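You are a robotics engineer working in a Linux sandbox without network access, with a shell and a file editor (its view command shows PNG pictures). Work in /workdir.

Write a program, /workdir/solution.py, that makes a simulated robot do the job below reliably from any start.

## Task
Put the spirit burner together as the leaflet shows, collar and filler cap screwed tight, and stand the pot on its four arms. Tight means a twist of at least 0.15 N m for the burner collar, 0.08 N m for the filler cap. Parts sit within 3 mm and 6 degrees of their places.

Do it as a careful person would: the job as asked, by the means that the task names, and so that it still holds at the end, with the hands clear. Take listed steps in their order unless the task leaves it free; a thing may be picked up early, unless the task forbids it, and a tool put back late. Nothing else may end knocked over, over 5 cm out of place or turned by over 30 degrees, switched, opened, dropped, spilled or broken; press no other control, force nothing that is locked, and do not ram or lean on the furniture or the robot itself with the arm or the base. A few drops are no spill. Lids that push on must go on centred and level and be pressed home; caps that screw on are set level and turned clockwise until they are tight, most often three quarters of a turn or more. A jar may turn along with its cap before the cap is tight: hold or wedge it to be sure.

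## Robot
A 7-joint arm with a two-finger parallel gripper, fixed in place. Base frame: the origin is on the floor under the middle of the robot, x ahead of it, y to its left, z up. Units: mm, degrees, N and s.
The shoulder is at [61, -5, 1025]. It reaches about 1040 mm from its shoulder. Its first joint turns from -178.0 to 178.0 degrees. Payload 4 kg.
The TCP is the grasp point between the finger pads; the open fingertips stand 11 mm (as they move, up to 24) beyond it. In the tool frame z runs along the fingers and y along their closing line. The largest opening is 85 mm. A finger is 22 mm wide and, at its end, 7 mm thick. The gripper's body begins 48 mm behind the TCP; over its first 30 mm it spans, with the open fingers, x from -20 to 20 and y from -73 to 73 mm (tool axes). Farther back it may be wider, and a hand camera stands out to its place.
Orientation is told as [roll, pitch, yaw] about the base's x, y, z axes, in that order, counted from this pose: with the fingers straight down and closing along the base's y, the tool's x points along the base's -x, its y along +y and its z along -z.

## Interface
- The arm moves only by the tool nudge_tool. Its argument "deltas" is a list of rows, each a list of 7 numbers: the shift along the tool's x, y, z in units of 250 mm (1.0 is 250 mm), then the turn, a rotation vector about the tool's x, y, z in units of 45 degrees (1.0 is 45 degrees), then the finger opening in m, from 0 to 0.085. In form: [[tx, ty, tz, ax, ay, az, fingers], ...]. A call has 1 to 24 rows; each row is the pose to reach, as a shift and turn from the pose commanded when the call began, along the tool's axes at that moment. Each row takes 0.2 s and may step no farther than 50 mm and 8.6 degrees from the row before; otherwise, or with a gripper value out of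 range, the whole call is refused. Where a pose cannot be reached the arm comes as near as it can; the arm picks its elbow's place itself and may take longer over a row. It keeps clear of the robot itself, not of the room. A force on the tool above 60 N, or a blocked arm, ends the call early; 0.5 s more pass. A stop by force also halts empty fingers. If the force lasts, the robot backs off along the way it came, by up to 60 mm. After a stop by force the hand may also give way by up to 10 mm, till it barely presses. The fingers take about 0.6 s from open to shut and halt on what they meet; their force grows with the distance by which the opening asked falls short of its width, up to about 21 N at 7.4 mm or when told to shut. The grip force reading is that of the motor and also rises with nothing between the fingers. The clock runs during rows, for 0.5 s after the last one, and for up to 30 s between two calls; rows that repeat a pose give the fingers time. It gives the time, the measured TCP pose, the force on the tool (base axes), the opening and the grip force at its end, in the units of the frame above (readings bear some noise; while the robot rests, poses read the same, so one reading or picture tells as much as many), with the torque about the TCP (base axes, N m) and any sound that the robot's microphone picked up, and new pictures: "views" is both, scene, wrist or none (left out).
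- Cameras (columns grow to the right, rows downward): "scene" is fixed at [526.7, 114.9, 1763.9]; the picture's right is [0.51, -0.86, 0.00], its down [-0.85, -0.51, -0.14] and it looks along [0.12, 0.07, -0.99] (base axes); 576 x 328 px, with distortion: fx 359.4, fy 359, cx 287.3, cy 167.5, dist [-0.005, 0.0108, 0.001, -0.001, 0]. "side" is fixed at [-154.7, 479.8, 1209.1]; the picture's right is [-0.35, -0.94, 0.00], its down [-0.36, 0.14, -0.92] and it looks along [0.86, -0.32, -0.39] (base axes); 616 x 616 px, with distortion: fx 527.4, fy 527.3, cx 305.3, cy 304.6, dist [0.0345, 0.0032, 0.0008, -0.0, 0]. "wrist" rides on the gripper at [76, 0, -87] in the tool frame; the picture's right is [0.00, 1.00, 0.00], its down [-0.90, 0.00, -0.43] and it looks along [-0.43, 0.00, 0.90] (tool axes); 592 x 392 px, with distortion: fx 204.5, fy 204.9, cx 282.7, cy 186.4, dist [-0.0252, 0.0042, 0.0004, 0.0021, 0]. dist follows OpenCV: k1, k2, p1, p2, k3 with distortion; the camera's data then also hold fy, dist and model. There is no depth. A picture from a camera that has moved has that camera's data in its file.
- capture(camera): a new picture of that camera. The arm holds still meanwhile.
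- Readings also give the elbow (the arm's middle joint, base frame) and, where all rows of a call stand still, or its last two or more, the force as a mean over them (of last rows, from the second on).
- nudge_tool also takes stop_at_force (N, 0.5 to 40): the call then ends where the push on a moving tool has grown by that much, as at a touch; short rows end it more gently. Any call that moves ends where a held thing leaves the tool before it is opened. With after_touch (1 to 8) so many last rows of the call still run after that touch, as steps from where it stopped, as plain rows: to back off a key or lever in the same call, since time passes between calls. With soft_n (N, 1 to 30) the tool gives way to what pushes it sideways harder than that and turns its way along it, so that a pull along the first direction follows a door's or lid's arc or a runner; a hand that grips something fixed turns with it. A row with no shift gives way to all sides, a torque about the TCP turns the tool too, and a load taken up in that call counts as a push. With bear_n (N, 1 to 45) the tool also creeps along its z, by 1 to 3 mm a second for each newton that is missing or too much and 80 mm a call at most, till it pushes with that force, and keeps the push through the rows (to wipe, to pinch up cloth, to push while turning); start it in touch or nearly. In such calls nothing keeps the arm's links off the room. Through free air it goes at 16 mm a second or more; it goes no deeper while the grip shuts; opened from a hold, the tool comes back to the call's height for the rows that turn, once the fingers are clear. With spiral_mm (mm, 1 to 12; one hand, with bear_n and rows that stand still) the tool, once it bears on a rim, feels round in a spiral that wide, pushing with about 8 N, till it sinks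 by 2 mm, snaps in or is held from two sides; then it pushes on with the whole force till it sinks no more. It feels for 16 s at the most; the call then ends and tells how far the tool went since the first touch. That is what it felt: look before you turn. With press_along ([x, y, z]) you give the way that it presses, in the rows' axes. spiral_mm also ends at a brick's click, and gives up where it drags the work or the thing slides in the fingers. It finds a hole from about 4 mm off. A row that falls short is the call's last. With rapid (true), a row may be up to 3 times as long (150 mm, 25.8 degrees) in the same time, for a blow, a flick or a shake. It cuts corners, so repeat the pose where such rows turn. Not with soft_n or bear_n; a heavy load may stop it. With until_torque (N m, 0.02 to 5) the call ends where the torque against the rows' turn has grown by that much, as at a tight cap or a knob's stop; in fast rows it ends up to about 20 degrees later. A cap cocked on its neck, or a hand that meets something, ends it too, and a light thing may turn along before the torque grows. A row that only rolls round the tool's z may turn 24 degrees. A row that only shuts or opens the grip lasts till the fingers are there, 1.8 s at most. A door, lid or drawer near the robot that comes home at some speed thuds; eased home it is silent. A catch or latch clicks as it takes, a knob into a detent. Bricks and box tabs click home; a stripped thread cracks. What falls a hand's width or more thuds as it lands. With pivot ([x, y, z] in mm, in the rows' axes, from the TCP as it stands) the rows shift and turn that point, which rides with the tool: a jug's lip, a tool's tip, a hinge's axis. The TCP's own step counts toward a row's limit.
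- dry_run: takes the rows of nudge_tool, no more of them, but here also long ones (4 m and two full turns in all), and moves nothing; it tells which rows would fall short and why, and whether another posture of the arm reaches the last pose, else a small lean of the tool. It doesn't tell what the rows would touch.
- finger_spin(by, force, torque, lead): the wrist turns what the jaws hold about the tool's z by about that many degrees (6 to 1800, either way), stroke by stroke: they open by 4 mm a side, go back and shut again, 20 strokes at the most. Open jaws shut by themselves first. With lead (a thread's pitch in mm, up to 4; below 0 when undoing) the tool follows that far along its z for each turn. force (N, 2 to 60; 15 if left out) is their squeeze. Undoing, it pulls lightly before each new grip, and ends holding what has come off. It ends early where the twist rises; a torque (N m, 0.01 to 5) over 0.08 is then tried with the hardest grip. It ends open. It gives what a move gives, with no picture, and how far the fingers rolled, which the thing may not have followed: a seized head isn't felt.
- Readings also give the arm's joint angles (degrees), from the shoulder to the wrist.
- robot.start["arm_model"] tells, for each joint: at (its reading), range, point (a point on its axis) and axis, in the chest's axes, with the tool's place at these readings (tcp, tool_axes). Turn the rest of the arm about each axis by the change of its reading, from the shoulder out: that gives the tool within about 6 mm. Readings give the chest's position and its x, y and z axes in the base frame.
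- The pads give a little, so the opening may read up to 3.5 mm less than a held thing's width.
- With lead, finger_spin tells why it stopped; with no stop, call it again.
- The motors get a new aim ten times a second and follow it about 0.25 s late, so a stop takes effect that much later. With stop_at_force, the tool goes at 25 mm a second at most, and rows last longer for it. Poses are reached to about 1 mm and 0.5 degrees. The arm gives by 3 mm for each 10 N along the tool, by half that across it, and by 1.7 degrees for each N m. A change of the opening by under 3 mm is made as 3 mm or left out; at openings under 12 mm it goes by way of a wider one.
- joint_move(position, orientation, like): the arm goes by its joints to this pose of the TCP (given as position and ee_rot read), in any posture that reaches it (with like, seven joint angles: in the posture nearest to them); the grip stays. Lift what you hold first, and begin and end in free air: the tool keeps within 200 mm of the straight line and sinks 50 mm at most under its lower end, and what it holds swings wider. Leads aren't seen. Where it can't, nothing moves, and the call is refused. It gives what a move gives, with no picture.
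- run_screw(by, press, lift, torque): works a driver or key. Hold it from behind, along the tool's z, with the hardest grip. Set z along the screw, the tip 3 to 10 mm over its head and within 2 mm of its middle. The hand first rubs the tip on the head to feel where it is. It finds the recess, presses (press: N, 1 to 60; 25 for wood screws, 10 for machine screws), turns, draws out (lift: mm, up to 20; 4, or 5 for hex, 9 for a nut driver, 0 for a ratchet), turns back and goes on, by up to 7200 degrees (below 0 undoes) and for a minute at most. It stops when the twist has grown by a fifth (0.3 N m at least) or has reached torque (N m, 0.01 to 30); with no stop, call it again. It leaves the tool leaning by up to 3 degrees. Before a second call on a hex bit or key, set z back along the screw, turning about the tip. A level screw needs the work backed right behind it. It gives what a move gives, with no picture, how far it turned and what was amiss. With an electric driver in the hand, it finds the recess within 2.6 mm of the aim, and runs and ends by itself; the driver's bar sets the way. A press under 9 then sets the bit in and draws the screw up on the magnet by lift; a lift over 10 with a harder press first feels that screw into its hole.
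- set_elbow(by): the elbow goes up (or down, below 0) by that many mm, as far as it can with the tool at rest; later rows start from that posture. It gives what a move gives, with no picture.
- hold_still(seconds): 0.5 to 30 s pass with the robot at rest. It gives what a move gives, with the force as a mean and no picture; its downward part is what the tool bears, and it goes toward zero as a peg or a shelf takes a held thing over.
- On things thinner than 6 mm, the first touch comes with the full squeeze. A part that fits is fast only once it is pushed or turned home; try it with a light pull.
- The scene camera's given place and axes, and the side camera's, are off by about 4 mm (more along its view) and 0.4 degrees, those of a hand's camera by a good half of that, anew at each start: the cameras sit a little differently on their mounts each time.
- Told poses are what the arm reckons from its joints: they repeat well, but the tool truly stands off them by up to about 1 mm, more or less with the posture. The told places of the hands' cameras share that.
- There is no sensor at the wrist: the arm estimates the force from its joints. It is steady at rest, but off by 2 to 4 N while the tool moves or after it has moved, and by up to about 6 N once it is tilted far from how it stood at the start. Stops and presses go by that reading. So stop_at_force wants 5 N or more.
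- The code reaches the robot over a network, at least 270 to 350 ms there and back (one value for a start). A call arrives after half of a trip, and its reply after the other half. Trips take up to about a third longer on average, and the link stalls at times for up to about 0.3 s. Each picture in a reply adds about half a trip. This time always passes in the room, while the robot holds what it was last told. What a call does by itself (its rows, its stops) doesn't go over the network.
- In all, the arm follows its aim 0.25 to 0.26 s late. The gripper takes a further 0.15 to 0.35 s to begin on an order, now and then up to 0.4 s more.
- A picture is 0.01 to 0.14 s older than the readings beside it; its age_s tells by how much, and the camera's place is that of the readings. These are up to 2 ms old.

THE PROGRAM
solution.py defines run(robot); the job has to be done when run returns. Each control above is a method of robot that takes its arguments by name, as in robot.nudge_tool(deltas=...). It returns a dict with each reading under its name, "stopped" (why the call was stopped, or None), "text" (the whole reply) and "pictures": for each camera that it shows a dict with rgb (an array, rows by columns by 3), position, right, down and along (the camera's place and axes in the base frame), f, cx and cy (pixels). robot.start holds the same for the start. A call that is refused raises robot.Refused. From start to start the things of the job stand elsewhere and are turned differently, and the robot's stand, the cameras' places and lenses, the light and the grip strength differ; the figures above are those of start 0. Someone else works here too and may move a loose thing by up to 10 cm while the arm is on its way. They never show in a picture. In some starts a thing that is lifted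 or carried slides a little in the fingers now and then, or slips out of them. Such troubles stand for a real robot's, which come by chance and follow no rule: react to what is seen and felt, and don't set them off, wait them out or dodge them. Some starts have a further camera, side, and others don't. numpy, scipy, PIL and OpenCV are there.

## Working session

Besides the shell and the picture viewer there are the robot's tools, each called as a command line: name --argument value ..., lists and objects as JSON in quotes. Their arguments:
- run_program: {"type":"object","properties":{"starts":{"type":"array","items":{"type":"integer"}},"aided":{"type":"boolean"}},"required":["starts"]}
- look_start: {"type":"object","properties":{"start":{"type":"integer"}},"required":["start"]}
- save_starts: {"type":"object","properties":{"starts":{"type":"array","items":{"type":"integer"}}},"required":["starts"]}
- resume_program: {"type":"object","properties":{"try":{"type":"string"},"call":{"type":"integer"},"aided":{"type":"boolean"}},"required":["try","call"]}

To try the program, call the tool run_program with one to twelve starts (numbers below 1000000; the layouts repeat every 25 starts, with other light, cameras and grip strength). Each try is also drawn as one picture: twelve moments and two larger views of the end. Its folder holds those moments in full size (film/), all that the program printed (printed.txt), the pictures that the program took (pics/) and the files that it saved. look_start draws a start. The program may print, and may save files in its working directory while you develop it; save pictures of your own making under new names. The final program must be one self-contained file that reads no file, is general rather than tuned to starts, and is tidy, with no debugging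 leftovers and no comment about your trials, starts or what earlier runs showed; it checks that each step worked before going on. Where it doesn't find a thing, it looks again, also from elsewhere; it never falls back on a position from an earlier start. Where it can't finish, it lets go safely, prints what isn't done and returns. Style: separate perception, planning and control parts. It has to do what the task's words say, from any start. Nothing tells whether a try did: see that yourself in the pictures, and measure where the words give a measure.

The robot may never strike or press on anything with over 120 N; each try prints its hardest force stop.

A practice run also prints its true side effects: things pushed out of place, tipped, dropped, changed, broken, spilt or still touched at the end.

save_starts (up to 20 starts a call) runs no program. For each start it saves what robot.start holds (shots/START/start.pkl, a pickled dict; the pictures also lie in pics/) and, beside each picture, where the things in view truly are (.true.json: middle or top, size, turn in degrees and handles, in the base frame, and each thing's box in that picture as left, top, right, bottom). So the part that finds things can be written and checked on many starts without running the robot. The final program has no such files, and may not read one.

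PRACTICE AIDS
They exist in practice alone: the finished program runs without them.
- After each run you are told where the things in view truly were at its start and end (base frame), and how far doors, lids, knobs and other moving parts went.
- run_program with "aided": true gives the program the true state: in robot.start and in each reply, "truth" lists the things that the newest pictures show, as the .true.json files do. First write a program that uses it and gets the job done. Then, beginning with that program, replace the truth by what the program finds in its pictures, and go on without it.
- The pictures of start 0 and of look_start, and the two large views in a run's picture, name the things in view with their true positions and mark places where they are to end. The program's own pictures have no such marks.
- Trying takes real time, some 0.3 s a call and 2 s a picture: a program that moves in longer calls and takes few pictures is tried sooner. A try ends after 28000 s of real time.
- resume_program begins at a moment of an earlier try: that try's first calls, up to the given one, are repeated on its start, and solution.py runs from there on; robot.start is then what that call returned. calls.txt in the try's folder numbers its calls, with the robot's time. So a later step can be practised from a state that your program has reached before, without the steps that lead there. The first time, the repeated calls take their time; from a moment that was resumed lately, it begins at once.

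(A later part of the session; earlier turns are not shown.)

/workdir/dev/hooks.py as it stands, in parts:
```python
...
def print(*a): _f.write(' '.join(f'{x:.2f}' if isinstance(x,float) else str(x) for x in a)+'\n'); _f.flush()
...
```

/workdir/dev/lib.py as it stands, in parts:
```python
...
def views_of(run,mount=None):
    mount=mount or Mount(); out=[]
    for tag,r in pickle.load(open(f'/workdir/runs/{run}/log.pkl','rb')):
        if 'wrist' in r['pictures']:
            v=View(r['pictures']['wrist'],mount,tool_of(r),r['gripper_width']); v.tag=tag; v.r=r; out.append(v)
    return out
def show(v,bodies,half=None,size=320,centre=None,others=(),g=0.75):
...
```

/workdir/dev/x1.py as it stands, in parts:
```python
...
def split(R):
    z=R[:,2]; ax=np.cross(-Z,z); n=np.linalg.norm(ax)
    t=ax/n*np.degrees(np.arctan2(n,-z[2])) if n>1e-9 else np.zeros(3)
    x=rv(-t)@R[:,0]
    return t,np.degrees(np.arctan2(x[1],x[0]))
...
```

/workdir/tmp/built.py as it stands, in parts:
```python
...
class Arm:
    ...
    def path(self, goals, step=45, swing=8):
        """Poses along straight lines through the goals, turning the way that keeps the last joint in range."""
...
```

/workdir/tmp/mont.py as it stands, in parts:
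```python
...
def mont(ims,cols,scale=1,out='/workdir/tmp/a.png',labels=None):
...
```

```bash
cd /workdir && cat src/3_views.py src/7_control.py
```

```text
# ======================================================================================
# Perception: pictures, and fitting shapes to their edges
# ======================================================================================

FIXED = 1e-3
STANDING = (20, 20, FIXED, FIXED, FIXED, 20)
LEVEL = (20, 20, 20, FIXED, FIXED, 20)
FREE = (20, 20, 20, 30, 30, 30)


class Mount:
    """Where the hand's camera sits on the tool, and the gains that make the board read a mid grey."""

    def __init__(self):
        self.pose = CAMERA_MOUNT
        self.gains = np.ones(3)


class View:
    """A picture with its camera: a fixed one, or the hand's if the tool's pose is given."""

    def __init__(self, picture, mount=None, tool=None, opening=None):
        self.rgb = np.asarray(picture["rgb"])[..., :3]
        self.focal = np.array([picture["f"], picture.get("fy", picture["f"])])
        self.centre = np.array([picture["cx"], picture["cy"]])
        self.distortion = np.array(picture.get("dist", np.zeros(5)), float)
        self.tool, self.opening, self.mount = tool, opening, mount or Mount()
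        if tool is None:
            axes = np.transpose([picture["right"], picture["down"], picture["along"]])
            self.mount.pose = Pose(picture["position"], Rotation.from_matrix(axes).as_matrix())
        self.hand = [] if tool is None else [Body(fingers(round(opening)), tool)]

    @property
    def camera(self):
        return self.mount.pose if self.tool is None else self.tool @ self.mount.pose

    def raw(self):
        return self.rgb.astype(np.float32)

    def colours(self, pixels):
        """The balanced colours at an array of pixels."""
        grid = pixels.reshape(len(pixels), -1, 2).astype(np.float32)
        found = cv2.remap(self.raw, grid, None, cv2.INTER_CUBIC, borderMode=cv2.BORDER_REPLICATE)
        return found.reshape(*pixels.shape[:-1], 3) * self.mount.gains

    def project(self, points):
        seen = self.camera.to_inner(points)
        x, y = np.clip(seen[..., :2] / np.maximum(seen[..., 2:], 1e-3), -3, 3).T
        k1, k2, p1, p2, k3 = self.distortion
        r = x * x + y * y
        radial = 1 + r * (k1 + r * (k2 + r * k3))
        bent = np.array([x * radial + 2 * p1 * x * y + p2 * (r + 2 * x * x),
                         y * radial + 2 * p2 * x * y + p1 * (r + 2 * y * y)])
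        return bent.T * self.focal + self.centre

    def rays(self, pixels):
        flat = ((np.asarray(pixels, float) - self.centre) / self.focal).reshape(-1, 1, 2)
        straight = cv2.undistortPoints(flat, np.eye(3), self.distortion)[:, 0]
        return unit(np.c_[straight, np.ones(len(straight))]) @ self.camera.R.T

    def on_level(self, pixels, z):
        """Where the pixels' rays meet the level z."""
        eye, rays = self.camera.p, self.rays(pixels)
        return eye + rays * ((z - eye[2]) / np.minimum(rays[:, 2], -0.05))[:, None]

    def contains(self, pixels, margin=4):
        return ((pixels > margin) & (pixels < np.array(self.rgb.shape[1::-1]) - 1 - margin)).all(-1)

    def scale(self, point):
        """Pixels for each mm at a point."""
        return self.focal[0] / max(self.camera.to_inner(point)[2], 1)


@dataclass
class Edges:
    """A body's visible edges in a view: points in its own frame, their pixels and the ways across them."""
    points: np.ndarray
    pixels: np.ndarray
    normals: np.ndarray


def visible_edges(view, body, others=()):
    eye = view.camera.p
    points, tangents = body.shape.edges(body.pose.to_inner(eye))
    places = body.pose.to_outer(points)
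    seen = view.contains(view.project(places))
    for blocker in (body, *view.hand, *others):
        seen[seen] = ~blocker.hides(eye, places[seen])
    pixels = view.project(places[seen])
    ways = unit(view.project(places[seen] + 0.1 * tangents[seen] @ body.pose.R.T) - pixels)
    return Edges(points[seen], pixels, np.c_[ways[:, 1], -ways[:, 0]])


def nearest_steps(view, edges, reach):
    """The offsets in pixels to the likeliest colour step across each edge point, and how clear that step is."""
    if not len(edges.pixels):
        return np.zeros(0), np.zeros(0)
    offsets = np.arange(-reach - 1.25, reach + 1.3, 0.5)
    across = edges.pixels[:, None] + offsets[:, None] * edges.normals[:, None]
    ways = edges.normals[:, None, ::-1] * (-1, 1)
    colours = sum(view.colours(across + k * ways) for k in (-1, 0, 1)) / 3
    steps = norm(colours[:, 3:] + colours[:, 2:-1] - colours[:, 1:-2] - colours[:, :-3]) / 2
    offsets = (offsets[3:] + offsets[:-3])[1:-1] / 2
    before, here, after = steps[:, :-2], steps[:, 1:-1], steps[:, 2:]
    likelihood = ((here >= before) & (here > after)) * np.sqrt(here) * np.exp(-(offsets / reach) ** 2 / 0.72)
    best = np.arange(len(steps)), likelihood.argmax(1)
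    fraction = (before - after)[best] / np.minimum((before - 2 * here + after)[best], -1e-6)
    return offsets[best[1]] + np.clip(fraction, -1, 1) / 4, (likelihood[best] > 0) * np.clip((here[best] - 4) / 16, 0, 1)


def edge_equations(view, body, edges, targets):
    """The misses in pixels, and how they change with the body's pose and with the camera's mount."""
    places, camera = body.pose.to_outer(edges.points), view.camera
    seen = camera.to_inner(places)
    sideways = edges.normals * view.focal / seen[:, 2:]
    pull = np.c_[sideways, -(sideways * seen[:, :2]).sum(1) / seen[:, 2]] @ camera.R.T
    by_body = np.c_[pull, np.radians(np.cross(places - body.middle, pull))]
    tool = np.eye(3) if view.tool is None else view.tool.R
    by_mount = -np.c_[pull @ tool, np.radians(np.cross(places - camera.p, pull)) @ tool]
    return ((view.project(places) - targets) * edges.normals).sum(1), by_body, by_mount


def fit(body, views, slack, reaches=(5, 4, 3, 2, 2), others=(), axes=np.eye(3), mount=None):
    """Moves a body till its edges lie on those in the views.

    slack tells how far it may well shift along and turn about the axes. With a mount, that is fitted too, and the
    finger pads, whose place on the tool is known, help with it.
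    """
    frame = np.kron(np.eye(2), axes)
    stiffness = np.diag(np.r_[slack, [3 if mount else FIXED] * 3, [0.3 if mount else FIXED] * 3] ** -2.0)
    moved = np.zeros(12)
    sightings = [(view, body) for view in views]
    if mount:
        sightings += [(view, Body(Shape(*pads(view.opening)), view.tool)) for view in views[-2:]]
    for reach in reaches:
        matches = []
        for view, seen in sightings:
            edges = visible_edges(view, seen, others)
            offsets, weights = nearest_steps(view, edges, reach)
            matches.append((view, seen, edges, edges.pixels + offsets[:, None] * edges.normals, weights))
        for _ in range(3):
            matrix, vector = stiffness.copy(), -stiffness @ moved
            for view, seen, edges, targets, weights in matches:
                misses, by_body, by_mount = edge_equations(view, seen, edges, targets)
                slopes = np.c_[by_body @ frame * (seen is body), by_mount]
                weighted = slopes.T * weights / (1 + (misses / max(0.4, reach / 4)) ** 2)
                matrix += weighted @ slopes
                vector -= weighted @ misses
            step = np.linalg.solve(matrix, vector)
            moved += step
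            body.pose = body.pose.turned(axes @ step[3:6], body.middle).shifted(axes @ step[:3])
            if mount:
                mount.pose = mount.pose.turned(step[9:], mount.pose.p).shifted(step[6:9])
    return body


def edge_support(body, views, others=()):
    """The share of a body's visible edges that the views show."""
    shown = []
    for view in views:
        offsets, weights = nearest_steps(view, visible_edges(view, body, others), 2)
        shown.append(weights * np.exp(-(offsets / 1.2) ** 2))
    shown = np.concatenate(shown)
    return shown.sum() / max(len(shown), 30)


# ======================================================================================
# Control
# ======================================================================================

DOWN = np.diag([1.0, -1, -1])


def pointing_down(heading):
    """The tool's axes with the fingers straight down and the camera's side toward a heading."""
    return turn(Z * heading) @ DOWN


def lean_and_heading(axes):
    lean = turn_between(-Z, axes[:, 2])
    return lean, bearing(turn(-lean) @ axes[:, 0])


def wrist_roll(tool):
    """About what the last joint reads at a pose."""
    return wrap(lean_and_heading(tool.R)[1] - bearing(tool.p - SHOULDER))


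class Arm:
    """Moves the tool through poses of the base frame and keeps the latest readings."""

    def __init__(self, robot):
        self.robot = robot
        self.mount = Mount()
        self.reading = robot.start
        self.aim = self.tool
        self.opening = min(FULL_OPENING, self.width)

    @property
    def tool(self):
        angles = Rotation.from_euler("xyz", self.reading["ee_rot"], degrees=True)
        return Pose(self.reading["position"], angles.as_matrix() @ pointing_down(180))

    @property
    def width(self):
        return self.reading["gripper_width"]

    @property
    def force(self):
        return np.array(self.reading.get("mean force") or self.reading["ft_force"])

    @property
    def twist(self):
        return self.reading["moment"][2]

    def view(self):
        """The hand camera's picture of where the arm now stands."""
        pictures = self.reading.get("pictures") or {}
        picture = pictures.get("wrist") or self.robot.capture(camera="wrist")["pictures"]["wrist"]
        return View(picture, self.mount, self.tool, self.width)

    def rows(self, poses, openings=None):
        steps = [self.aim.inverse() @ pose for pose in poses]
        return [[*map(float, np.r_[step.p / 250, turn_vector(step.R) / 45, opening / 1000])]
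                for step, opening in zip(steps, openings or itertools.repeat(self.opening))]

    def send(self, poses, look=False, openings=None, **options):
        """Runs through the poses, one a row. Tells whether the tool got to the last one."""
        for first in range(0, len(poses), 24):
            batch = poses[first:first + 24]
            views = "wrist" if look and first + 24 >= len(poses) else "none"
            self.reading = self.robot.nudge_tool(deltas=self.rows(batch, openings), views=views, **options)
            goal, tool = batch[-1], self.tool
            miss, twist = tool.p - goal.p, turn_vector(tool.R @ goal.R.T)
            # The readings scatter about the commanded pose, so a small miss moves the reckoning only a little.
            trust = 1 if self.reading["stopped"] or norm(miss) > 1.5 or norm(twist) > 1 else 0.25
            self.aim = Pose(goal.p + trust * miss, turn(trust * twist) @ goal.R)
            if self.reading["stopped"] or norm(miss) > 5 or norm(twist) > 3:
                return False
        return True

    def path(self, goals, step=45, swing=8):
        """Poses along straight lines through the goals, turning the way that keeps the last joint in range."""
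        poses, here = [], self.aim
        joint = self.reading["joint angles"][6]
        roll = joint + wrap(wrist_roll(here) - joint)
        for goal in goals:
            (lean, heading), (new_lean, new_heading) = lean_and_heading(here.R), lean_and_heading(goal.R)
            change = wrap(new_heading - heading)
            if abs(change) > 20:
                change += 360 * round((wrist_roll(goal) - roll - change) / 360)
            count = int(max(norm(goal.p - here.p) / step, (abs(change) + norm(new_lean - lean)) / swing)) + 1
            for share in np.arange(1, count + 1) / count:
                axes = turn(lean + share * (new_lean - lean)) @ pointing_down(heading + share * change)
                poses.append(Pose(here.p + share * (goal.p - here.p), axes))
            here, roll = goal, roll + change + wrap(wrist_roll(goal) - roll - change)
        return poses

    def move(self, *goals, step=45, look=False, **options):
        poses = self.path(goals, step)
        return self.send(poses + poses[-1:], look, **options)

    def set_opening(self, opening, look=False):
        self.opening = float(np.clip(opening, 0, FULL_OPENING))
        self.send([self.aim] * 3, look)

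    def call(self, name, **arguments):
        self.reading = getattr(self.robot, name)(**arguments)
        self.aim = self.tool
```

```bash
cd /workdir && cat dev/build.sh dev/hooks.py dev/lib.py dev/e5.py dev/lg.sh dev/lg2.sh; python3 tmp/tab.py
```

```text
#!/bin/bash
cd /workdir; cat src/*.py $@ dev/hooks.py > solution.py; python3 -m py_compile solution.py


# ---- dev hooks
import pickle as _pk, time as _time
LOG=[]; TAG=['']; TRUTH={}
_f=open('log.txt','a'); _t0=_time.time()
np.set_printoptions(precision=2,suppress=True,linewidth=200)
def print(*a): _f.write(' '.join(f'{x:.2f}' if isinstance(x,float) else str(x) for x in a)+'\n'); _f.flush()
_known=('time_s','position','ee_rot','ft_force','mean force','moment','gripper_width','grip_force','joint angles','elbow',"joints allow a turn about the tool's z of",'chest position','chest axes')
class Spy:
    def __init__(s,r): s._r=r; s.start=r.start; s.Refused=r.Refused; s.n=0; s.last=r.start; s.note('start',r.start,{})
    def note(s,name,r,k):
        if 'position' in r: s.last=r
        for t in r.get('truth') or []:
            if t['name']!='pot arm': TRUTH[t['name']]=t
        arms=[t for t in r.get('truth') or [] if t['name']=='pot arm']
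        if arms: TRUTH['arms']=arms
        if r.get('pictures'): LOG.append((TAG[0],dict(s.last,pictures=r['pictures'],truth=r.get('truth'),n=s.n)))
        if 'position' in r:
            o={a:b for a,b in k.items() if a not in('deltas','views')}
            print(f"  #{s.n} {r['time_s']:.0f}s",name[:5],len(k.get('deltas',[])),o or '',r['position'],r['ee_rot'],'F',r.get('mean force') or r['ft_force'],r['moment'],'w',r['gripper_width'],r['grip_force'],np.round(r['joint angles']).astype(int).tolist(),'STOP '+r['stopped'] if r['stopped'] else '',f'pic{len(LOG)-1}' if r.get('pictures') else '',*[l for l in r['text'].split('\n') if l.split(':')[0] not in _known and l not in('done','')and l!=r['stopped']])
        else: print(f'  #{s.n}',name,f'pic{len(LOG)-1}' if r.get('pictures') else r['text'][:300])
    def __getattr__(s,name):
        def f(**k):
            r=getattr(s._r,name)(**k); s.n+=1; s.note(name,r,k); return r
        return f
_run=run
def run(robot):
    try: _run(Spy(robot))
    finally: print('real',round(_time.time()-_t0)); _pk.dump(LOG,open('log.pkl','wb'))
import glob,pickle,sys,os,time
_src=''.join(open(f).read() for f in sorted(glob.glob('/workdir/src/*.py')))
open('/workdir/tmp/built.py','w').write(_src)
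sys.path.insert(0,'/workdir/tmp')
from built import *
import built
from mont import mont,gam
np.set_printoptions(precision=2,suppress=True,linewidth=170)
R0=np.diag([-1.,1.,-1.])
def tool_of(r): return Pose(r['position'],Rotation.from_euler('xyz',r['ee_rot'],degrees=True).as_matrix()@R0)
def views_of(run,mount=None):
    mount=mount or Mount(); out=[]
    for tag,r in pickle.load(open(f'/workdir/runs/{run}/log.pkl','rb')):
        if 'wrist' in r['pictures']:
            v=View(r['pictures']['wrist'],mount,tool_of(r),r['gripper_width']); v.tag=tag; v.r=r; out.append(v)
    return out
def show(v,bodies,half=None,size=320,centre=None,others=(),g=0.75):
    c=bodies[0].middle if centre is None else centre
    half=half or bodies[0].shape.radius*1.5; uv=v.project(c); k=size/2/(half*v.scale(c))
    M=np.array([[k,0,size/2-k*uv[0]],[0,k,size/2-k*uv[1]]])
    im=gam(cv2.warpAffine(np.ascontiguousarray(v.rgb[...,::-1]),M,(size,size),flags=cv2.INTER_CUBIC),g)
    for b in bodies:
        for u in visible_edges(v,b,others).pixels@M[:,:2].T+M[:,2]: cv2.circle(im,tuple(np.round(u*8).astype(int)),7,(255,40,0),-1,cv2.LINE_AA,3)
    return im
def run(robot):
    a=Arm(robot)
    def tag(s): TAG[0]=s; print('==',s)
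    def hop(p,z=880,**k): return a.move(Pose(at_height(a.aim.p,max(z,a.aim.p[2])),a.aim.R),Pose(at_height(p.p,max(z,p.p[2])),p.R),p,**k)
    t=TRUTH['spirit tank']; tank=Body(TANK,upright(at_height(t['centre'],737),t['yaw'])); T=tank.pose.p
    tag('cal'); V=[]
    hop(Pose(T+Z*270,pointing_down(45)),look=True); V.append(a.view())
    for h in(45,-45,135): a.move(Pose(T+Z*85,pointing_down(h)),look=True); V.append(a.view())
    fit(tank,V,LEVEL,(10,8,6,5,4,3,2,2),mount=a.mount); z0=tank.pose.p[2]; print('tank',tank.pose.p,tank.pose.yaw,a.mount.pose.p)
    built=[]
    def pick(name,shape,body,h,tips,w,dx=0,pre=14,slack=STANDING,others=()):
        tag('pick '+name); P=body.pose.p; top=body.corners[:,2].max(); V=[]
        a.opening=85
        for k,hh in enumerate((h-70 if h>0 else h+70,h)):
            hop(Pose(at_height(P,max(top+45,z0+75))-direction(hh)*20,pointing_down(hh)),z=z0+125,look=True); V.append(a.view())
        fit(body,V,slack,others=others); print('found',body.pose.p,body.pose.p-P,body.pose.tilt,edge_support(body,V,others))
        g=Pose(body.pose.to_outer([dx,0,tips])+Z*tip_reach(w),pointing_down(h))
        a.opening=min(85,w+pre); a.move(Pose(at_height(g.p,top+32),g.R))
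        a.move(g,step=5,stop_at_force=8)
        a.set_opening(0); held=a.tool.inverse()@body.pose; held.p[1]=0
        a.move(a.aim.shifted(Z*30),step=8)
        a.move(Pose(at_height(a.aim.p,z0+115+(g.p-body.pose.p)[2]),a.aim.R),look=True); v=a.view()
        b=fit(Body(shape,a.tool@held),[v],(3,.5,3,1,3,FIXED),axes=a.tool.R); m=a.tool.inverse()@b.pose
        print('in hand',held.p,m.p-held.p,turn_vector(m.R@held.R.T),edge_support(b,[v]),'w',a.width)
        return held
    def over(name,shape,held,where,h,z,R=None):
        tag('put '+name)
        def goal(zz):
            Rt=pointing_down(h) if R is None else tank.pose.R@R@held.R.T
            return Pose(tank.pose.to_outer(where+Z*zz)-Rt@held.p,Rt)
        hop(goal(z+12),z=a.aim.p[2],look=True); v=a.view(); b=Body(shape,a.tool@held); old=tank.pose
        fit(tank,[v],STANDING,others=[b]+built); print('tank moved',tank.pose.p-old.p,tank.pose.yaw-old.yaw,edge_support(tank,[v],[b]+built))
        a.move(goal(z+2),step=10)
        return goal
    def rel(held): return tank.pose.to_inner((a.tool@held).p)
    def lower(goal,held,z,expect):
        a.move(goal(z),step=1.2,stop_at_force=7); a.send([a.aim]*3); print('down at',rel(held),a.force)
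        if rel(held)[2]>expect:
            a.send([a.aim]*3,bear_n=10,spiral_mm=3,look=True); print('after spiral',rel(held),a.force)
    def leave(name,shape,held,w):
        b=Body(shape,a.tool@held); a.set_opening(w+10); a.move(a.aim.shifted(Z*45),step=10); tag('see '+name); a.opening=85
        a.move(Pose(tank.pose.p+Z*(b.corners[:,2].max()-z0+45),a.aim.R),look=True); V=[a.view()]
        a.move(Pose(a.aim.p+a.aim.R[:,0]*50,a.aim.R@turn(Y*-15)),look=True); V.append(a.view())
        fit(b,V,(5,5,10,2,2,FIXED if name!='arm' else 2),others=[tank]+built); print('lies at',tank.pose.to_inner(b.pose.p),b.pose.tilt,edge_support(b,V,[tank]+built)); built.append(b)
        a.move(Pose(a.aim.p+Z*20,pointing_down(lean_and_heading(a.aim.R)[1])))
    def part(name,shape,z=0): return Body(shape,upright(at_height(TRUTH[name]['centre'],z0+z)))
    O=np.zeros(3); yaw=tank.pose.yaw
    def near(*hs): return min((wrap(h) for h in hs),key=lambda h:abs(wrap(h-30)))
    w=part('wick tube',WICK,5); held=pick('wick',WICK,w,45,31,12,others=[Body(WICK_BLOCK,upright(at_height(w.pose.p,z0),45))])
    lower(over('wick',WICK,held,O,45,48),held,12,40); leave('wick',WICK,held,12); top=built[0].pose.p[2]-z0+50
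    held=pick('seal',SEAL,part('fibre seal',SEAL),45,0.8,21); lower(over('seal',SEAL,held,O,45,top),held,42,52); leave('seal',SEAL,held,21)
    held=pick('collar',COLLAR,part('burner collar',COLLAR),45,5,32); lower(over('collar',COLLAR,held,O,120,top),held,34,50)
    a.send([a.aim]*3,look=True)
    def screw(held,w,arc,limit,strokes):
        for k in range(strokes):
            for i in range(arc//30):
                a.send([Pose(a.aim.p,turn(Z*-6*j)@a.aim.R) for j in (1,2,3,4,5,5,5)],bear_n=8); print('   stroke',k,i,rel(held),a.twist)
                if abs(a.twist)>limit: return
            a.set_opening(w+7); a.send([Pose(a.aim.p,turn(Z*j)@a.aim.R) for j in range(15,arc+1,15)]); a.set_opening(0)
    screw(held,32,180,0.22,5); leave('collar',COLLAR,held,32)
    held=pick('crown',CROWN,part('flame crown',CROWN),45,3,27); lower(over('crown',CROWN,held,O,45,top),held,48,62); leave('crown',CROWN,held,27)
    held=pick('cap',CAP,part('filler cap',CAP),45,6,21); lower(over('cap',CAP,held,FILLER,near(yaw+90,yaw-90)+45,44),held,28,42)
    screw(held,21,90,0.13,10); leave('cap',CAP,held,17)
    held=pick('guard',GUARD,part('wind guard',GUARD),45,24,58); lower(over('guard',GUARD,held,O,near(yaw+45,yaw+135,yaw-45,yaw-135),top),held,28,34); leave('guard',GUARD,held,58)
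    held=pick('snuffer',SNUFFER,part('copper snuffer',SNUFFER),45,8,21); lower(over('snuffer',SNUFFER,held,PEG,near(yaw,yaw+180),48),held,28,40); leave('snuffer',SNUFFER,held,21)
#!/bin/bash
# usage: lg.sh run 'sed range'  (compact call log)
sed -n "${2:-1,\$}p" /workdir/runs/$1/log.txt | sed -E 's/nudge //; s/stop_at_force/saf/; s/, /,/g; s/stops so far.*//; s/STOP stopped in row ([0-9]+): the force on the tool changed.*/STOP\1/; s/\[-?[0-9]+(,-?[0-9]+){5},(-?[0-9]+)\]/j\2/' | cut -c1-${3:-220}
#!/bin/bash
/workdir/dev/lg.sh $1 '1,$' 330 | grep -v capture | sed -E "s/\{'until_torque': ([0-9.]+)\}/UT\1/; s/STOP stopped in row ([0-9]+).*/STOP\1/; s/\[-?[0-9.]+,-?[0-9.]+,(-?[0-9.]+)\] F/h\1 F/" | awk '/truth/{printf " %s\n",$0; next}{printf "\n%s",$0}' | grep -v '^$' | sed -E "s/\('[a-z ]+',//g; s/ +/ /g; s/\.0\b//g"
--- 0 board [664. 254.] ['scene', 'wrist', 'side'] [476.5, -147.4, 1041.7]
    collar(-173,22) snuffer(-92,-85) seal(-267,21) cap(-113,144) crown(-47,-94) pot(190,76,y-37) tank(0,25,y-45) guard(-219,109) 
--- 1 board [487. 289.] ['scene', 'wrist', 'side'] [123.4, 355.4, 1092.0]
    collar(-211,-66) snuffer(-150,143) seal(-276,130) **z734 tilt49** cap(-159,-26) crown(-21,147) pot(190,76,y-37) tank(6,4,y44) guard(-167,68) 
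--- 2 board [558. 218.] ['scene', 'wrist', 'side'] [486.6, -242.1, 1022.0]
    collar(-202,-141) snuffer(-119,124) seal(-262,-94) cap(127,-3) crown(-133,25) pot(172,144,y-53) tank(-4,-18,y-48) guard(-233,91) 
--- 3 board [523. 325.] ['scene', 'wrist', 'side'] [416.1, 106.6, 1000.7]
    collar(-282,-134) **z740 tilt29** snuffer(-150,-35) seal(-5,-153) **z734 tilt59** cap(-86,-85) crown(-133,17) pot(203,76,y34) tank(9,45,y-50) guard(-258,69) 
--- 4 board [523. 254.] ['scene', 'wrist', 'side'] [460.8, 214.2, 1056.8]
    collar(-293,132) **z740 tilt90** snuffer(40,147) seal(-179,-142) cap(-83,141) crown(-130,110) pot(151,48,y30) tank(-11,11,y47) guard(-221,-22) 
--- 5 board [558. 218.] ['scene', 'wrist', 'side'] [226.3, 353.4, 1033.5]
    collar(-282,-73) **z741 tilt30** snuffer(18,163) **z745 tilt0** seal(-4,-116) cap(-111,196) **z735 tilt180** crown(-122,39) pot(173,135,y148) tank(-1,26,y-45) guard(-226,102) 
--- 6 board [593. 183.] ['scene', 'wrist', 'side'] [457.8, 44.2, 1033.2]
    collar(21,-97) snuffer(-74,151) seal(-205,-127) cap(-153,166) **z735 tilt88** crown(-130,71) pot(158,66,y-159) tank(-0,27,y-45) guard(-235,149) 
--- 7 board [558. 289.] ['scene', 'wrist', 'side'] [468.2, 276.1, 1047.2]
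    collar(-283,-62) **z741 tilt29** snuffer(124,-13) seal(-231,-64) cap(-155,170) **z735 tilt0** crown(-158,84) pot(168,110,y-62) tank(-21,57,y40) guard(-219,47) 
--- 8 board [523. 325.] ['scene', 'wrist', 'side'] [418.9, 131.5, 1015.0]
    collar(-248,-62) snuffer(71,170) **z737 tilt84** seal(-53,-129) cap(-109,20) crown(28,-91) pot(190,76,y-37) tank(0,25,y-45) guard(-192,45) 
--- 9 board [523. 325.] ['scene', 'wrist', 'side'] [162.7, 430.1, 1003.3]
    collar(-163,21) snuffer(-134,-25) seal(-12,-128) cap(-143,163) **z735 tilt0** crown(-95,168) **z731 tilt0** pot(157,99,y51) tank(0,25,y-45) guard(-240,128) 
--- 10 board [593. 183.] ['scene', 'wrist', 'side'] [450.3, 94.0, 1082.0]
    collar(26,-101) snuffer(-87,168) **z745 tilt0** seal(-274,-33) **z734 tilt55** cap(83,168) **z735 tilt0** crown(-38,-88) pot(193,71,y-128) tank(-0,27,y-45) guard(-187,72) 
--- 11 board [523. 325.] ['scene', 'wrist', 'side'] [336.1, 279.5, 988.6]
    collar(-283,-65) **z740 tilt28** snuffer(-119,81) seal(-105,-146) cap(14,167) **z735 tilt0** crown(-130,-31) pot(153,86,y-122) tank(0,25,y-45) guard(-209,106) 
--- 12 board [558. 360.] ['scene', 'wrist', 'side'] [197.3, 415.6, 1035.9]
    collar(-238,-128) snuffer(-75,-79) seal(-274,36) **z735 tilt62** cap(-157,103) crown(-127,148) pot(190,76,y-37) tank(5,54,y57) guard(-201,-11) 
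--- 13 board [593. 254.] ['scene', 'wrist', 'side'] [471.5, -161.4, 1018.8]
    collar(-292,-120) **z740 tilt90** snuffer(74,187) **z735 tilt100** seal(-283,-31) **z727 tilt0** cap(-160,76) crown(-133,-47) pot(199,92,y-113) tank(1,26,y-45) guard(-227,107) 
--- 14 board [593. 325.] ['scene', 'wrist', 'side'] [209.1, 382.2, 1062.2]
    collar(-216,35) snuffer(-153,-42) seal(-49,-99) cap(-116,68) crown(-105,163) **z737 tilt31** pot(161,76,y23) tank(1,26,y-45) guard(-240,119) 
--- 15 board [558. 289.] ['scene', 'wrist', 'side'] [414.4, 134.4, 1052.8]
    collar(-199,-138) snuffer(-158,142) seal(-27,-140) cap(-81,-88) crown(-139,-24) pot(198,102,y-57) tank(-19,21,y133) guard(-202,35) 
--- 16 board [487. 289.] ['scene', 'wrist', 'side'] [424.4, 176.8, 1061.9]
    collar(-190,-91) snuffer(123,3) seal(-179,-19) cap(106,167) **z735 tilt0** crown(-138,-23) pot(190,76,y-37) tank(-14,-6,y44) guard(-190,59) 
--- 17 board [593. 254.] ['scene', 'wrist', 'side'] [366.1, 277.2, 1037.9]
    collar(-216,-119) snuffer(-134,180) **z735 tilt100** seal(6,-153) **z735 tilt57** cap(35,-92) crown(-42,146) pot(170,84,y-3) tank(1,26,y-45) guard(-226,52) 
--- 18 board [664. 325.] ['scene', 'wrist', 'side'] [408.6, 91.6, 1092.4]
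    collar(-281,-91) **z741 tilt31** snuffer(25,146) seal(-282,-6) **z727 tilt0** cap(-34,-89) crown(-138,-25) pot(190,76,y-37) tank(0,25,y-45) guard(-206,25) 
--- 19 board [558. 218.] ['scene', 'wrist', 'side'] [465.6, -112.5, 1052.4]
    collar(-250,-141) snuffer(-114,16) seal(-246,156) **z734 tilt58** cap(-88,-63) crown(-120,151) pot(190,76,y-37) tank(6,93,y41) guard(-244,-56) 
--- 20 board [593. 325.] ['scene', 'wrist', 'side'] [449.6, 96.4, 1063.1]
    collar(65,-144) snuffer(-121,77) seal(-216,29) cap(-23,199) **z735 tilt180** crown(-116,-38) pot(175,98,y-173) tank(1,26,y-45) guard(-63,-118) 
--- 21 board [558. 289.] ['scene', 'wrist', 'side'] [237.5, 393.8, 1054.0]
    collar(-161,134) snuffer(-53,172) **z745 tilt0** seal(-218,38) cap(-149,-13) crown(18,-88) pot(170,98,y-124) tank(-1,26,y-45) guard(-245,140) 
--- 22 board [558. 360.] ['scene', 'wrist', 'side'] [438.2, 139.2, 1084.0]
    collar(-289,-1) **z740 tilt90** snuffer(-134,200) **z735 tilt100** seal(-161,15) cap(-135,98) crown(23,-65) pot(187,103,y-139) tank(-6,73,y40) guard(-62,-115) 
--- 23 board [523. 325.] ['scene', 'wrist', 'side'] [450.3, 92.5, 1052.8]
    collar(-253,-8) snuffer(-9,136) seal(-285,-142) **z727 tilt0** cap(-73,189) **z735 tilt180** crown(-115,-1) pot(175,105,y-2) tank(0,25,y-45) guard(-228,140) 
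--- 24 board [523. 254.] ['scene', 'wrist', 'side'] [505.5, -199.6, 1038.5]
    collar(-164,34) snuffer(-141,-45) seal(-19,-100) cap(-66,-86) crown(-144,166) **z738 tilt89** pot(173,89,y126) tank(0,25,y-45) guard(-260,95) 
--- 25 board [664. 254.] ['scene', 'wrist', 'side'] [364.3, 280.8, 1047.5]
    collar(-173,22) snuffer(-92,-85) seal(-267,21) cap(-113,144) crown(-47,-94) pot(190,76,y-37) tank(0,25,y-45) guard(-219,109) 
--- 26 board [487. 289.] ['scene', 'wrist', 'side'] [510.9, -115.1, 1070.2]
    collar(-211,-66) snuffer(-150,143) seal(-276,130) **z734 tilt49** cap(-159,-26) crown(-21,147) pot(190,76,y-37) tank(6,4,y44) guard(-167,68) 
--- 28 board [523. 325.] ['scene', 'wrist', 'side'] [449.0, -98.2, 1053.5]
    collar(-282,-134) **z740 tilt29** snuffer(-150,-35) seal(-5,-153) **z734 tilt59** cap(-86,-85) crown(-133,17) pot(203,76,y34) tank(9,45,y-50) guard(-258,69) 
--- 29 board [523. 254.] ['scene', 'wrist', 'side'] [384.6, 252.0, 1066.5]
    collar(-293,132) **z740 tilt90** snuffer(40,147) seal(-179,-142) cap(-83,141) crown(-130,110) pot(151,48,y30) tank(-11,11,y47) guard(-221,-22) 
--- 30 board [558. 218.] ['scene', 'wrist', 'side'] [457.1, -43.9, 1031.1]
    collar(-282,-73) **z741 tilt30** snuffer(18,163) **z745 tilt0** seal(-4,-116) cap(-111,196) **z735 tilt180** crown(-122,39) pot(173,135,y148) tank(-1,26,y-45) guard(-226,102) 
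--- 31 board [593. 183.] ['scene', 'wrist', 'side'] [459.2, -28.2, 1022.9]
    collar(21,-97) snuffer(-74,151) seal(-205,-127) cap(-153,166) **z735 tilt88** crown(-130,71) pot(158,66,y-159) tank(-0,27,y-45) guard(-235,149) 
--- 50 board [664. 254.] ['scene', 'wrist', 'side'] [353.3, 293.8, 1012.3]
    collar(-173,22) snuffer(-92,-85) seal(-267,21) cap(-113,144) crown(-47,-94) pot(190,76,y-37) tank(0,25,y-45) guard(-219,109) 
```

View /workdir/start0/pics/000_scene.png

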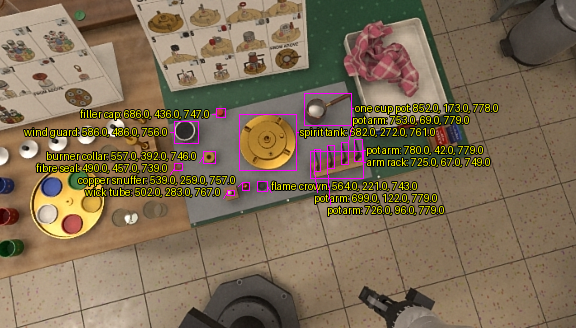

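View /workdir/start0/pics/000_side.png

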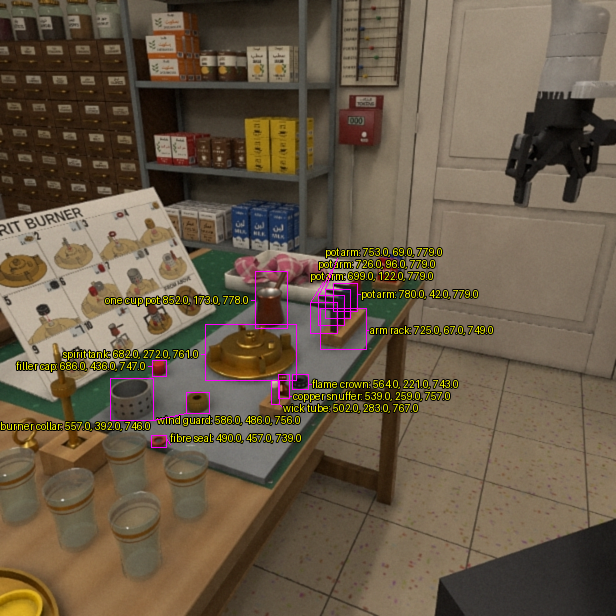

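```bash
cd /workdir && cat tmp/t3.py tmp/mont.py dev/e3.py dev/e4.py; ls shots/0 shots/0/pics; cat shots/0/pics/*scene*true.json | head -c 2500; ls runs
```

```text
import sys; sys.path.insert(0,'/workdir/dev')
from lib import *
SH={'fibre seal':SEAL,'burner collar':COLLAR,'flame crown':CROWN,'filler cap':CAP,'wind guard':GUARD,'copper snuffer':SNUFFER,'wick tube':WICK,'wick block':WICK_BLOCK,'arm rack':RACK,'spirit tank':TANK,'one cup pot':POT,'pot arm':POT_ARM}
D={}; orth=[]
for s in [3,4,6,8,10,14,17,18,19,20,22,23]:
    L=views_of(f'008_start{s}'); T={t['name']:t for v in L for t in v.r['truth']}; m=L[0].mount; t=T['spirit tank']
    b=Body(TANK,upright(at_height(t['centre'],737),t['yaw'])); fit(b,[v for v in L if v.tag in('first','cal')],LEVEL,(10,8,6,5,4,3,2,2),mount=m)
    bd=Pose(np.array(T['grey work board']['centre'])+[0,0,6],turn(Z*-45))
    g=np.stack(np.meshgrid(np.arange(-360,360,1.5),np.arange(230,-200,-1.5)),-1); G=bd.to_outer(np.dstack([g,0*g[...,0]]))
    S=[v for v in L if v.tag in('survey','first')]; meds=[]; stack=[]
    for v in S:
        uv=v.project(G); ok=v.contains(uv); ok[ok]=~v.hand[0].hides(v.camera.p,G[ok]); c=v.colours(uv)
        on=ok&(np.abs(g)<[260,140]).all(-1); meds.append(np.median(c[on],0)); stack.append(np.where(ok[...,None],c,np.nan))
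    m.gains=128/np.median(meds,0); print(s,np.median(meds,0),np.array(meds)[:,1].round())
    orth.append(np.nan_to_num(np.nanmedian(stack,0)*m.gains).clip(0,255).astype('u1')[...,::-1])
    for n,sh in SH.items():
        t=T.get(n)
        if not t or t['tilt']>5: continue
        body=Body(sh,upright(at_height(t['centre'],t['foot_top_z'][0]),t['yaw'])); body.pose=body.pose.shifted((t['centre']-body.middle)*[1,1,0])
        for v in S:
            uv=v.project(body.corners)
            if not v.contains(uv).all() or v.hand[0].hides(v.camera.p,body.corners).any(): continue
            px=np.stack(np.meshgrid(np.arange(uv[:,0].min(),uv[:,0].max()),np.arange(uv[:,1].min(),uv[:,1].max())),-1).reshape(-1,2)
            ins=np.all([body.hides(v.camera.p,v.camera.p+v.rays(px+o)*2000) for o in((1,0),(-1,0),(0,1),(0,-1))],0)
            if ins.any(): D.setdefault(n,[]).append(v.colours(px[ins][::max(1,ins.sum()//150)]))
    o=orth[-1][...,::-1].astype(float)
    D.setdefault('wood',[]).append(o[170:250,42:56].reshape(-1,3)[::3]); D.setdefault('mat',[]).append(o[35:50,200:400].reshape(-1,3)[::9]); D.setdefault('board',[]).append(o[60:245,70:410].reshape(-1,3)[::97])
mont(orth,3,1,'tmp/b.png')
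ims=[]
for n,c in D.items():
    c=np.vstack(c).clip(1,400); im=np.full((250,300,3),255,'u1'); l=np.log(c+8); x=l[:,0]-l[:,1]; y=l[:,1]-l[:,2]
    for k in(0,.5,1): cv2.line(im,(int(90+k*150),0),(int(90+k*150),250),(200,200,200)); cv2.line(im,(0,int(210-k*150)),(300,int(210-k*150)),(200,200,200))
    for a,b_,col in list(zip(x,y,c))[::max(1,len(c)//3000)]: cv2.circle(im,(int(90+a*150),int(210-b_*150)),1,tuple(float(min(k,255)) for k in col[::-1]),-1)
    cv2.putText(im,n,(3,14),0,.5,(0,0,0),1); ims.append(im)
    print(n,'r-g',np.percentile(x,[5,25,50,75,95]),'g-b',np.percentile(y,[5,25,50,75,95]),'v',np.percentile(c.max(1),[5,25,50,75,95]).round())
mont(ims,5)
import cv2,sys,glob,numpy as np
def mont(ims,cols,scale=1,out='/workdir/tmp/a.png',labels=None):
    ims=[cv2.resize(i,None,fx=scale,fy=scale,interpolation=cv2.INTER_CUBIC if scale>=1 else cv2.INTER_AREA) for i in ims]
    h=max(i.shape[0] for i in ims); w=max(i.shape[1] for i in ims)
    rows=(len(ims)+cols-1)//cols
    o=np.zeros((rows*h,cols*w,3),np.uint8)
    for k,i in enumerate(ims):
        y,x=k//cols*h,k%cols*w
        o[y:y+i.shape[0],x:x+i.shape[1]]=i
        if labels: cv2.putText(o,str(labels[k]),(x+3,y+14),0,0.45,(0,255,255),1)
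    cv2.imwrite(out,o)
def gam(i,g=0.7): return (255*(i/255.)**g).astype(np.uint8)
def run(robot):
    a=A(robot)
    W=np.array(a.truth['wick tube']['centre']); c=np.array([W[0]+162,W[1]-29,0]); T=np.array(a.truth['spirit tank']['centre'])*[1,1,0]
    def fit(p,R):
        for t in range(0,40,2):
            o=np.array([np.cos(np.radians(az(p))),np.sin(np.radians(az(p))),0]); S=rv(np.cross(-Z,o)*t)@R
            if reach(p,S)<722: return p,S
    def cam(P,h,height,pitch=12):
        R=down(h)@Ry(25.5-pitch); d=R@LOOK
        return fit(P*[1,1,0]+Z*737+d/d[2]*height-R@CAM,R)
    a.hop(*cam(T,45,370),z=980,views='wrist',tag='first')
    for h in(45,-45,135):
        a.go(*fit(T+Z*815,down(h)),views='wrist',tag='cal')
    for du,dv,h in((-215,-60,80),(-215,110,45),(0,110,45),(0,-70,45),(190,-50,10),(190,110,10)):
        a.hop(*cam(c+U*du+V*dv,h,270),z=880,views='wrist',tag='survey')
    P=c-U*120+V*20
    a.hop(P+Z*850,down(45))
    for g in(60,32,21,12,0):
        a.go(g=g,hold=3,views='wrist',tag='grip')
    a.go(g=85,hold=2)
    dump()
def run(robot):
    a=A(robot)
    d=robot.start['pictures']['side']; P=np.array(d['position'])+np.array(d['along'])*400-Z*85
    h0=np.degrees(np.arctan2(d['along'][1],d['along'][0]))
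    for h,g in((h0+90,85),(h0+180,85),(h0+180,32),(h0+180,0),(h0+90,21),(h0,21),(h0-45,21)):
        a.go(P,down(h),g=g,hold=3)
        r=robot.capture(camera='side'); print(list(r),r['text']); LOG.append(('side',dict(a.last,pictures=r['pictures'])))
    # fine moves
    a.go(P+[100,-100,-50],down(45),hold=2)
    for k in range(4):
        T=a.p+[[20,0,0],[0,20,-10],[-30,5,-30],[0,0,-20]][k]; TR=down(45+10*k)
        a.go(T,TR,hold=1,tag='aim')
        for i in range(3):
            p,R=a.meas(); print('   miss',np.round(p-T,2),np.round(vr(R@TR.T),2))
            a.go(a.p+T-p,TR@R.T@a.R,hold=0,tag='fix')
        p,R=a.meas(); print('   miss',np.round(p-T,2),np.round(vr(R@TR.T),2))
    dump()
shots/0:
pics
start.pkl

shots/0/pics:
000_scene.json
000_scene.png
000_scene.true.json
000_side.json
000_side.png
000_side.true.json
000_wrist.json
000_wrist.png
000_wrist.true.json
{"time_s": 0.0, "things": [{"name": "spirit tank", "centre": [682.0, 272.0, 761.0], "size": [164.0, 164.0, 48.0], "yaw": -45.0, "tilt": 0, "foot_top_z": [737.0, 785.0], "box": [239, 114, 296, 170]}, {"name": "wick tube", "centre": [502.0, 283.0, 767.0], "size": [12.0, 12.0, 50.0], "yaw": -45.0, "tilt": 0, "foot_top_z": [742.0, 792.0], "box": [227, 190, 234, 195]}, {"name": "fibre seal", "centre": [490.0, 457.0, 739.0], "size": [21.0, 21.0, 4.0], "yaw": 91.0, "tilt": 0, "foot_top_z": [737.0, 741.0], "box": [174, 163, 182, 170]}, {"name": "flame crown", "centre": [564.0, 221.0, 743.0], "size": [26.0, 28.0, 13.0], "yaw": 96.0, "tilt": 0, "foot_top_z": [737.0, 750.0], "box": [257, 181, 267, 191]}, {"name": "wind guard", "centre": [586.0, 486.0, 756.0], "size": [58.0, 58.0, 38.0], "yaw": -68.0, "tilt": 0, "foot_top_z": [737.0, 775.0], "box": [174, 121, 198, 143]}, {"name": "copper snuffer", "centre": [539.0,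 259.0, 757.0], "size": [21.0, 21.0, 40.0], "yaw": -140.0, "tilt": 0, "foot_top_z": [737.0, 777.0], "box": [242, 182, 249, 190]}, {"name": "pot arm", "centre": [699.0, 122.0, 779.0], "size": [52.0, 4.0, 75.0], "yaw": -135.0, "tilt": 2, "foot_top_z": [740.0, 817.0], "box": [314, 149, 320, 171]}, {"name": "pot arm", "centre": [726.0, 96.0, 779.0], "size": [52.0, 4.0, 75.0], "yaw": -135.0, "tilt": 2, "foot_top_z": [740.0, 817.0], "box": [327, 145, 334, 168]}, {"name": "pot arm", "centre": [753.0, 69.0, 779.0], "size": [52.0, 4.0, 75.0], "yaw": -135.0, "tilt": 2, "foot_top_z": [740.0, 817.0], "box": [341, 142, 348, 164]}, {"name": "pot arm", "centre": [780.0, 42.0, 779.0], "size": [52.0, 4.0, 75.0], "yaw": -135.0, "tilt": 2, "foot_top_z": [740.0, 817.0], "box": [354, 139, 362, 161]}, {"name": "one cup pot", "centre": [852.0, 173.0, 778.0], "size": [133.0, 62.0, 82.0], "yaw": -37.0, "tilt": 0, "foot_top_z": [737.0, 819.0], "box": [304, 93, 351, 125]}, {"name": "burner collar", "centre": [557.0, 392.0, 746.0], "size": [30.0, 32.0, 18.0], "yaw": 12.0, "tilt": 0, "foot_top_z": [737.0, 755.0], "box": [203, 151, 215, 163]}, {"name": "filler cap", "centre": [686.0, 436.0, 747.0], "size": [21.0, 21.0, 20.0], "yaw": 123.0, "tilt": 0, "foot_top_z": [737.0, 757.0], "box": [216, 108, 225, 117]}, {"name": "arm rack", "centre": [725.0, 67.0, 749.0], "size": [144.0, 44.0, 25.0], "yaw": -45.0, "tilt": 0, "foot_top_z": [737.0, 762.0], "box": [310, 151, 363, 178]}]}002_start1
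004_start1
005_start1
006_start0
007_start13
007_start2
007_start24
007_start5
008_start10
008_start14
008_start17
008_start18
008_start19
008_start20
008_start22
008_start23
008_start3
008_start4
008_start6
008_start8
009_start0
010_start0
011_start15
011_start2
012_start15
013_start2
014_start2
015_start2
```

```bash
cd /workdir && cat > tmp/t5.py <<'E'
import sys; sys.path.insert(0,'/workdir/dev')
from lib import *
ims=[]
for run,name,half in (('007_start2','wick tube',35),('007_start13','wick tube',35),('007_start2','flame crown',22),('007_start24','flame crown',22),('007_start5','flame crown',22)):
    L=views_of(run); T={t['name']:t for v in L for t in v.r['truth']}
    V=[v for v in L if v.tag==name or v.tag.startswith(name.split()[0]) or v.tag.endswith(name.split()[1])]
    print(run,name,len(V),sorted(set(v.tag for v in L)))
    for v in (V*6)[:6]: ims.append(show(v,[],half,220,np.array(T[name]['centre']),g=0.6))
mont(ims,6)
E
python3 tmp/t5.py
```

```text
007_start2 wick tube 3 ['', 'arm rack', 'burner collar', 'copper snuffer', 'fibre seal', 'filler cap', 'flame crown', 'one cup pot', 'over', 'wick tube', 'wind guard']
007_start13 wick tube 0 ['', 'burner collar', 'copper snuffer', 'over']
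007_start2 flame crown 3 ['', 'arm rack', 'burner collar', 'copper snuffer', 'fibre seal', 'filler cap', 'flame crown', 'one cup pot', 'over', 'wick tube', 'wind guard']
007_start24 flame crown 4 ['', 'flame crown', 'over']
007_start5 flame crown 0 ['', 'burner collar', 'filler cap', 'over']
```

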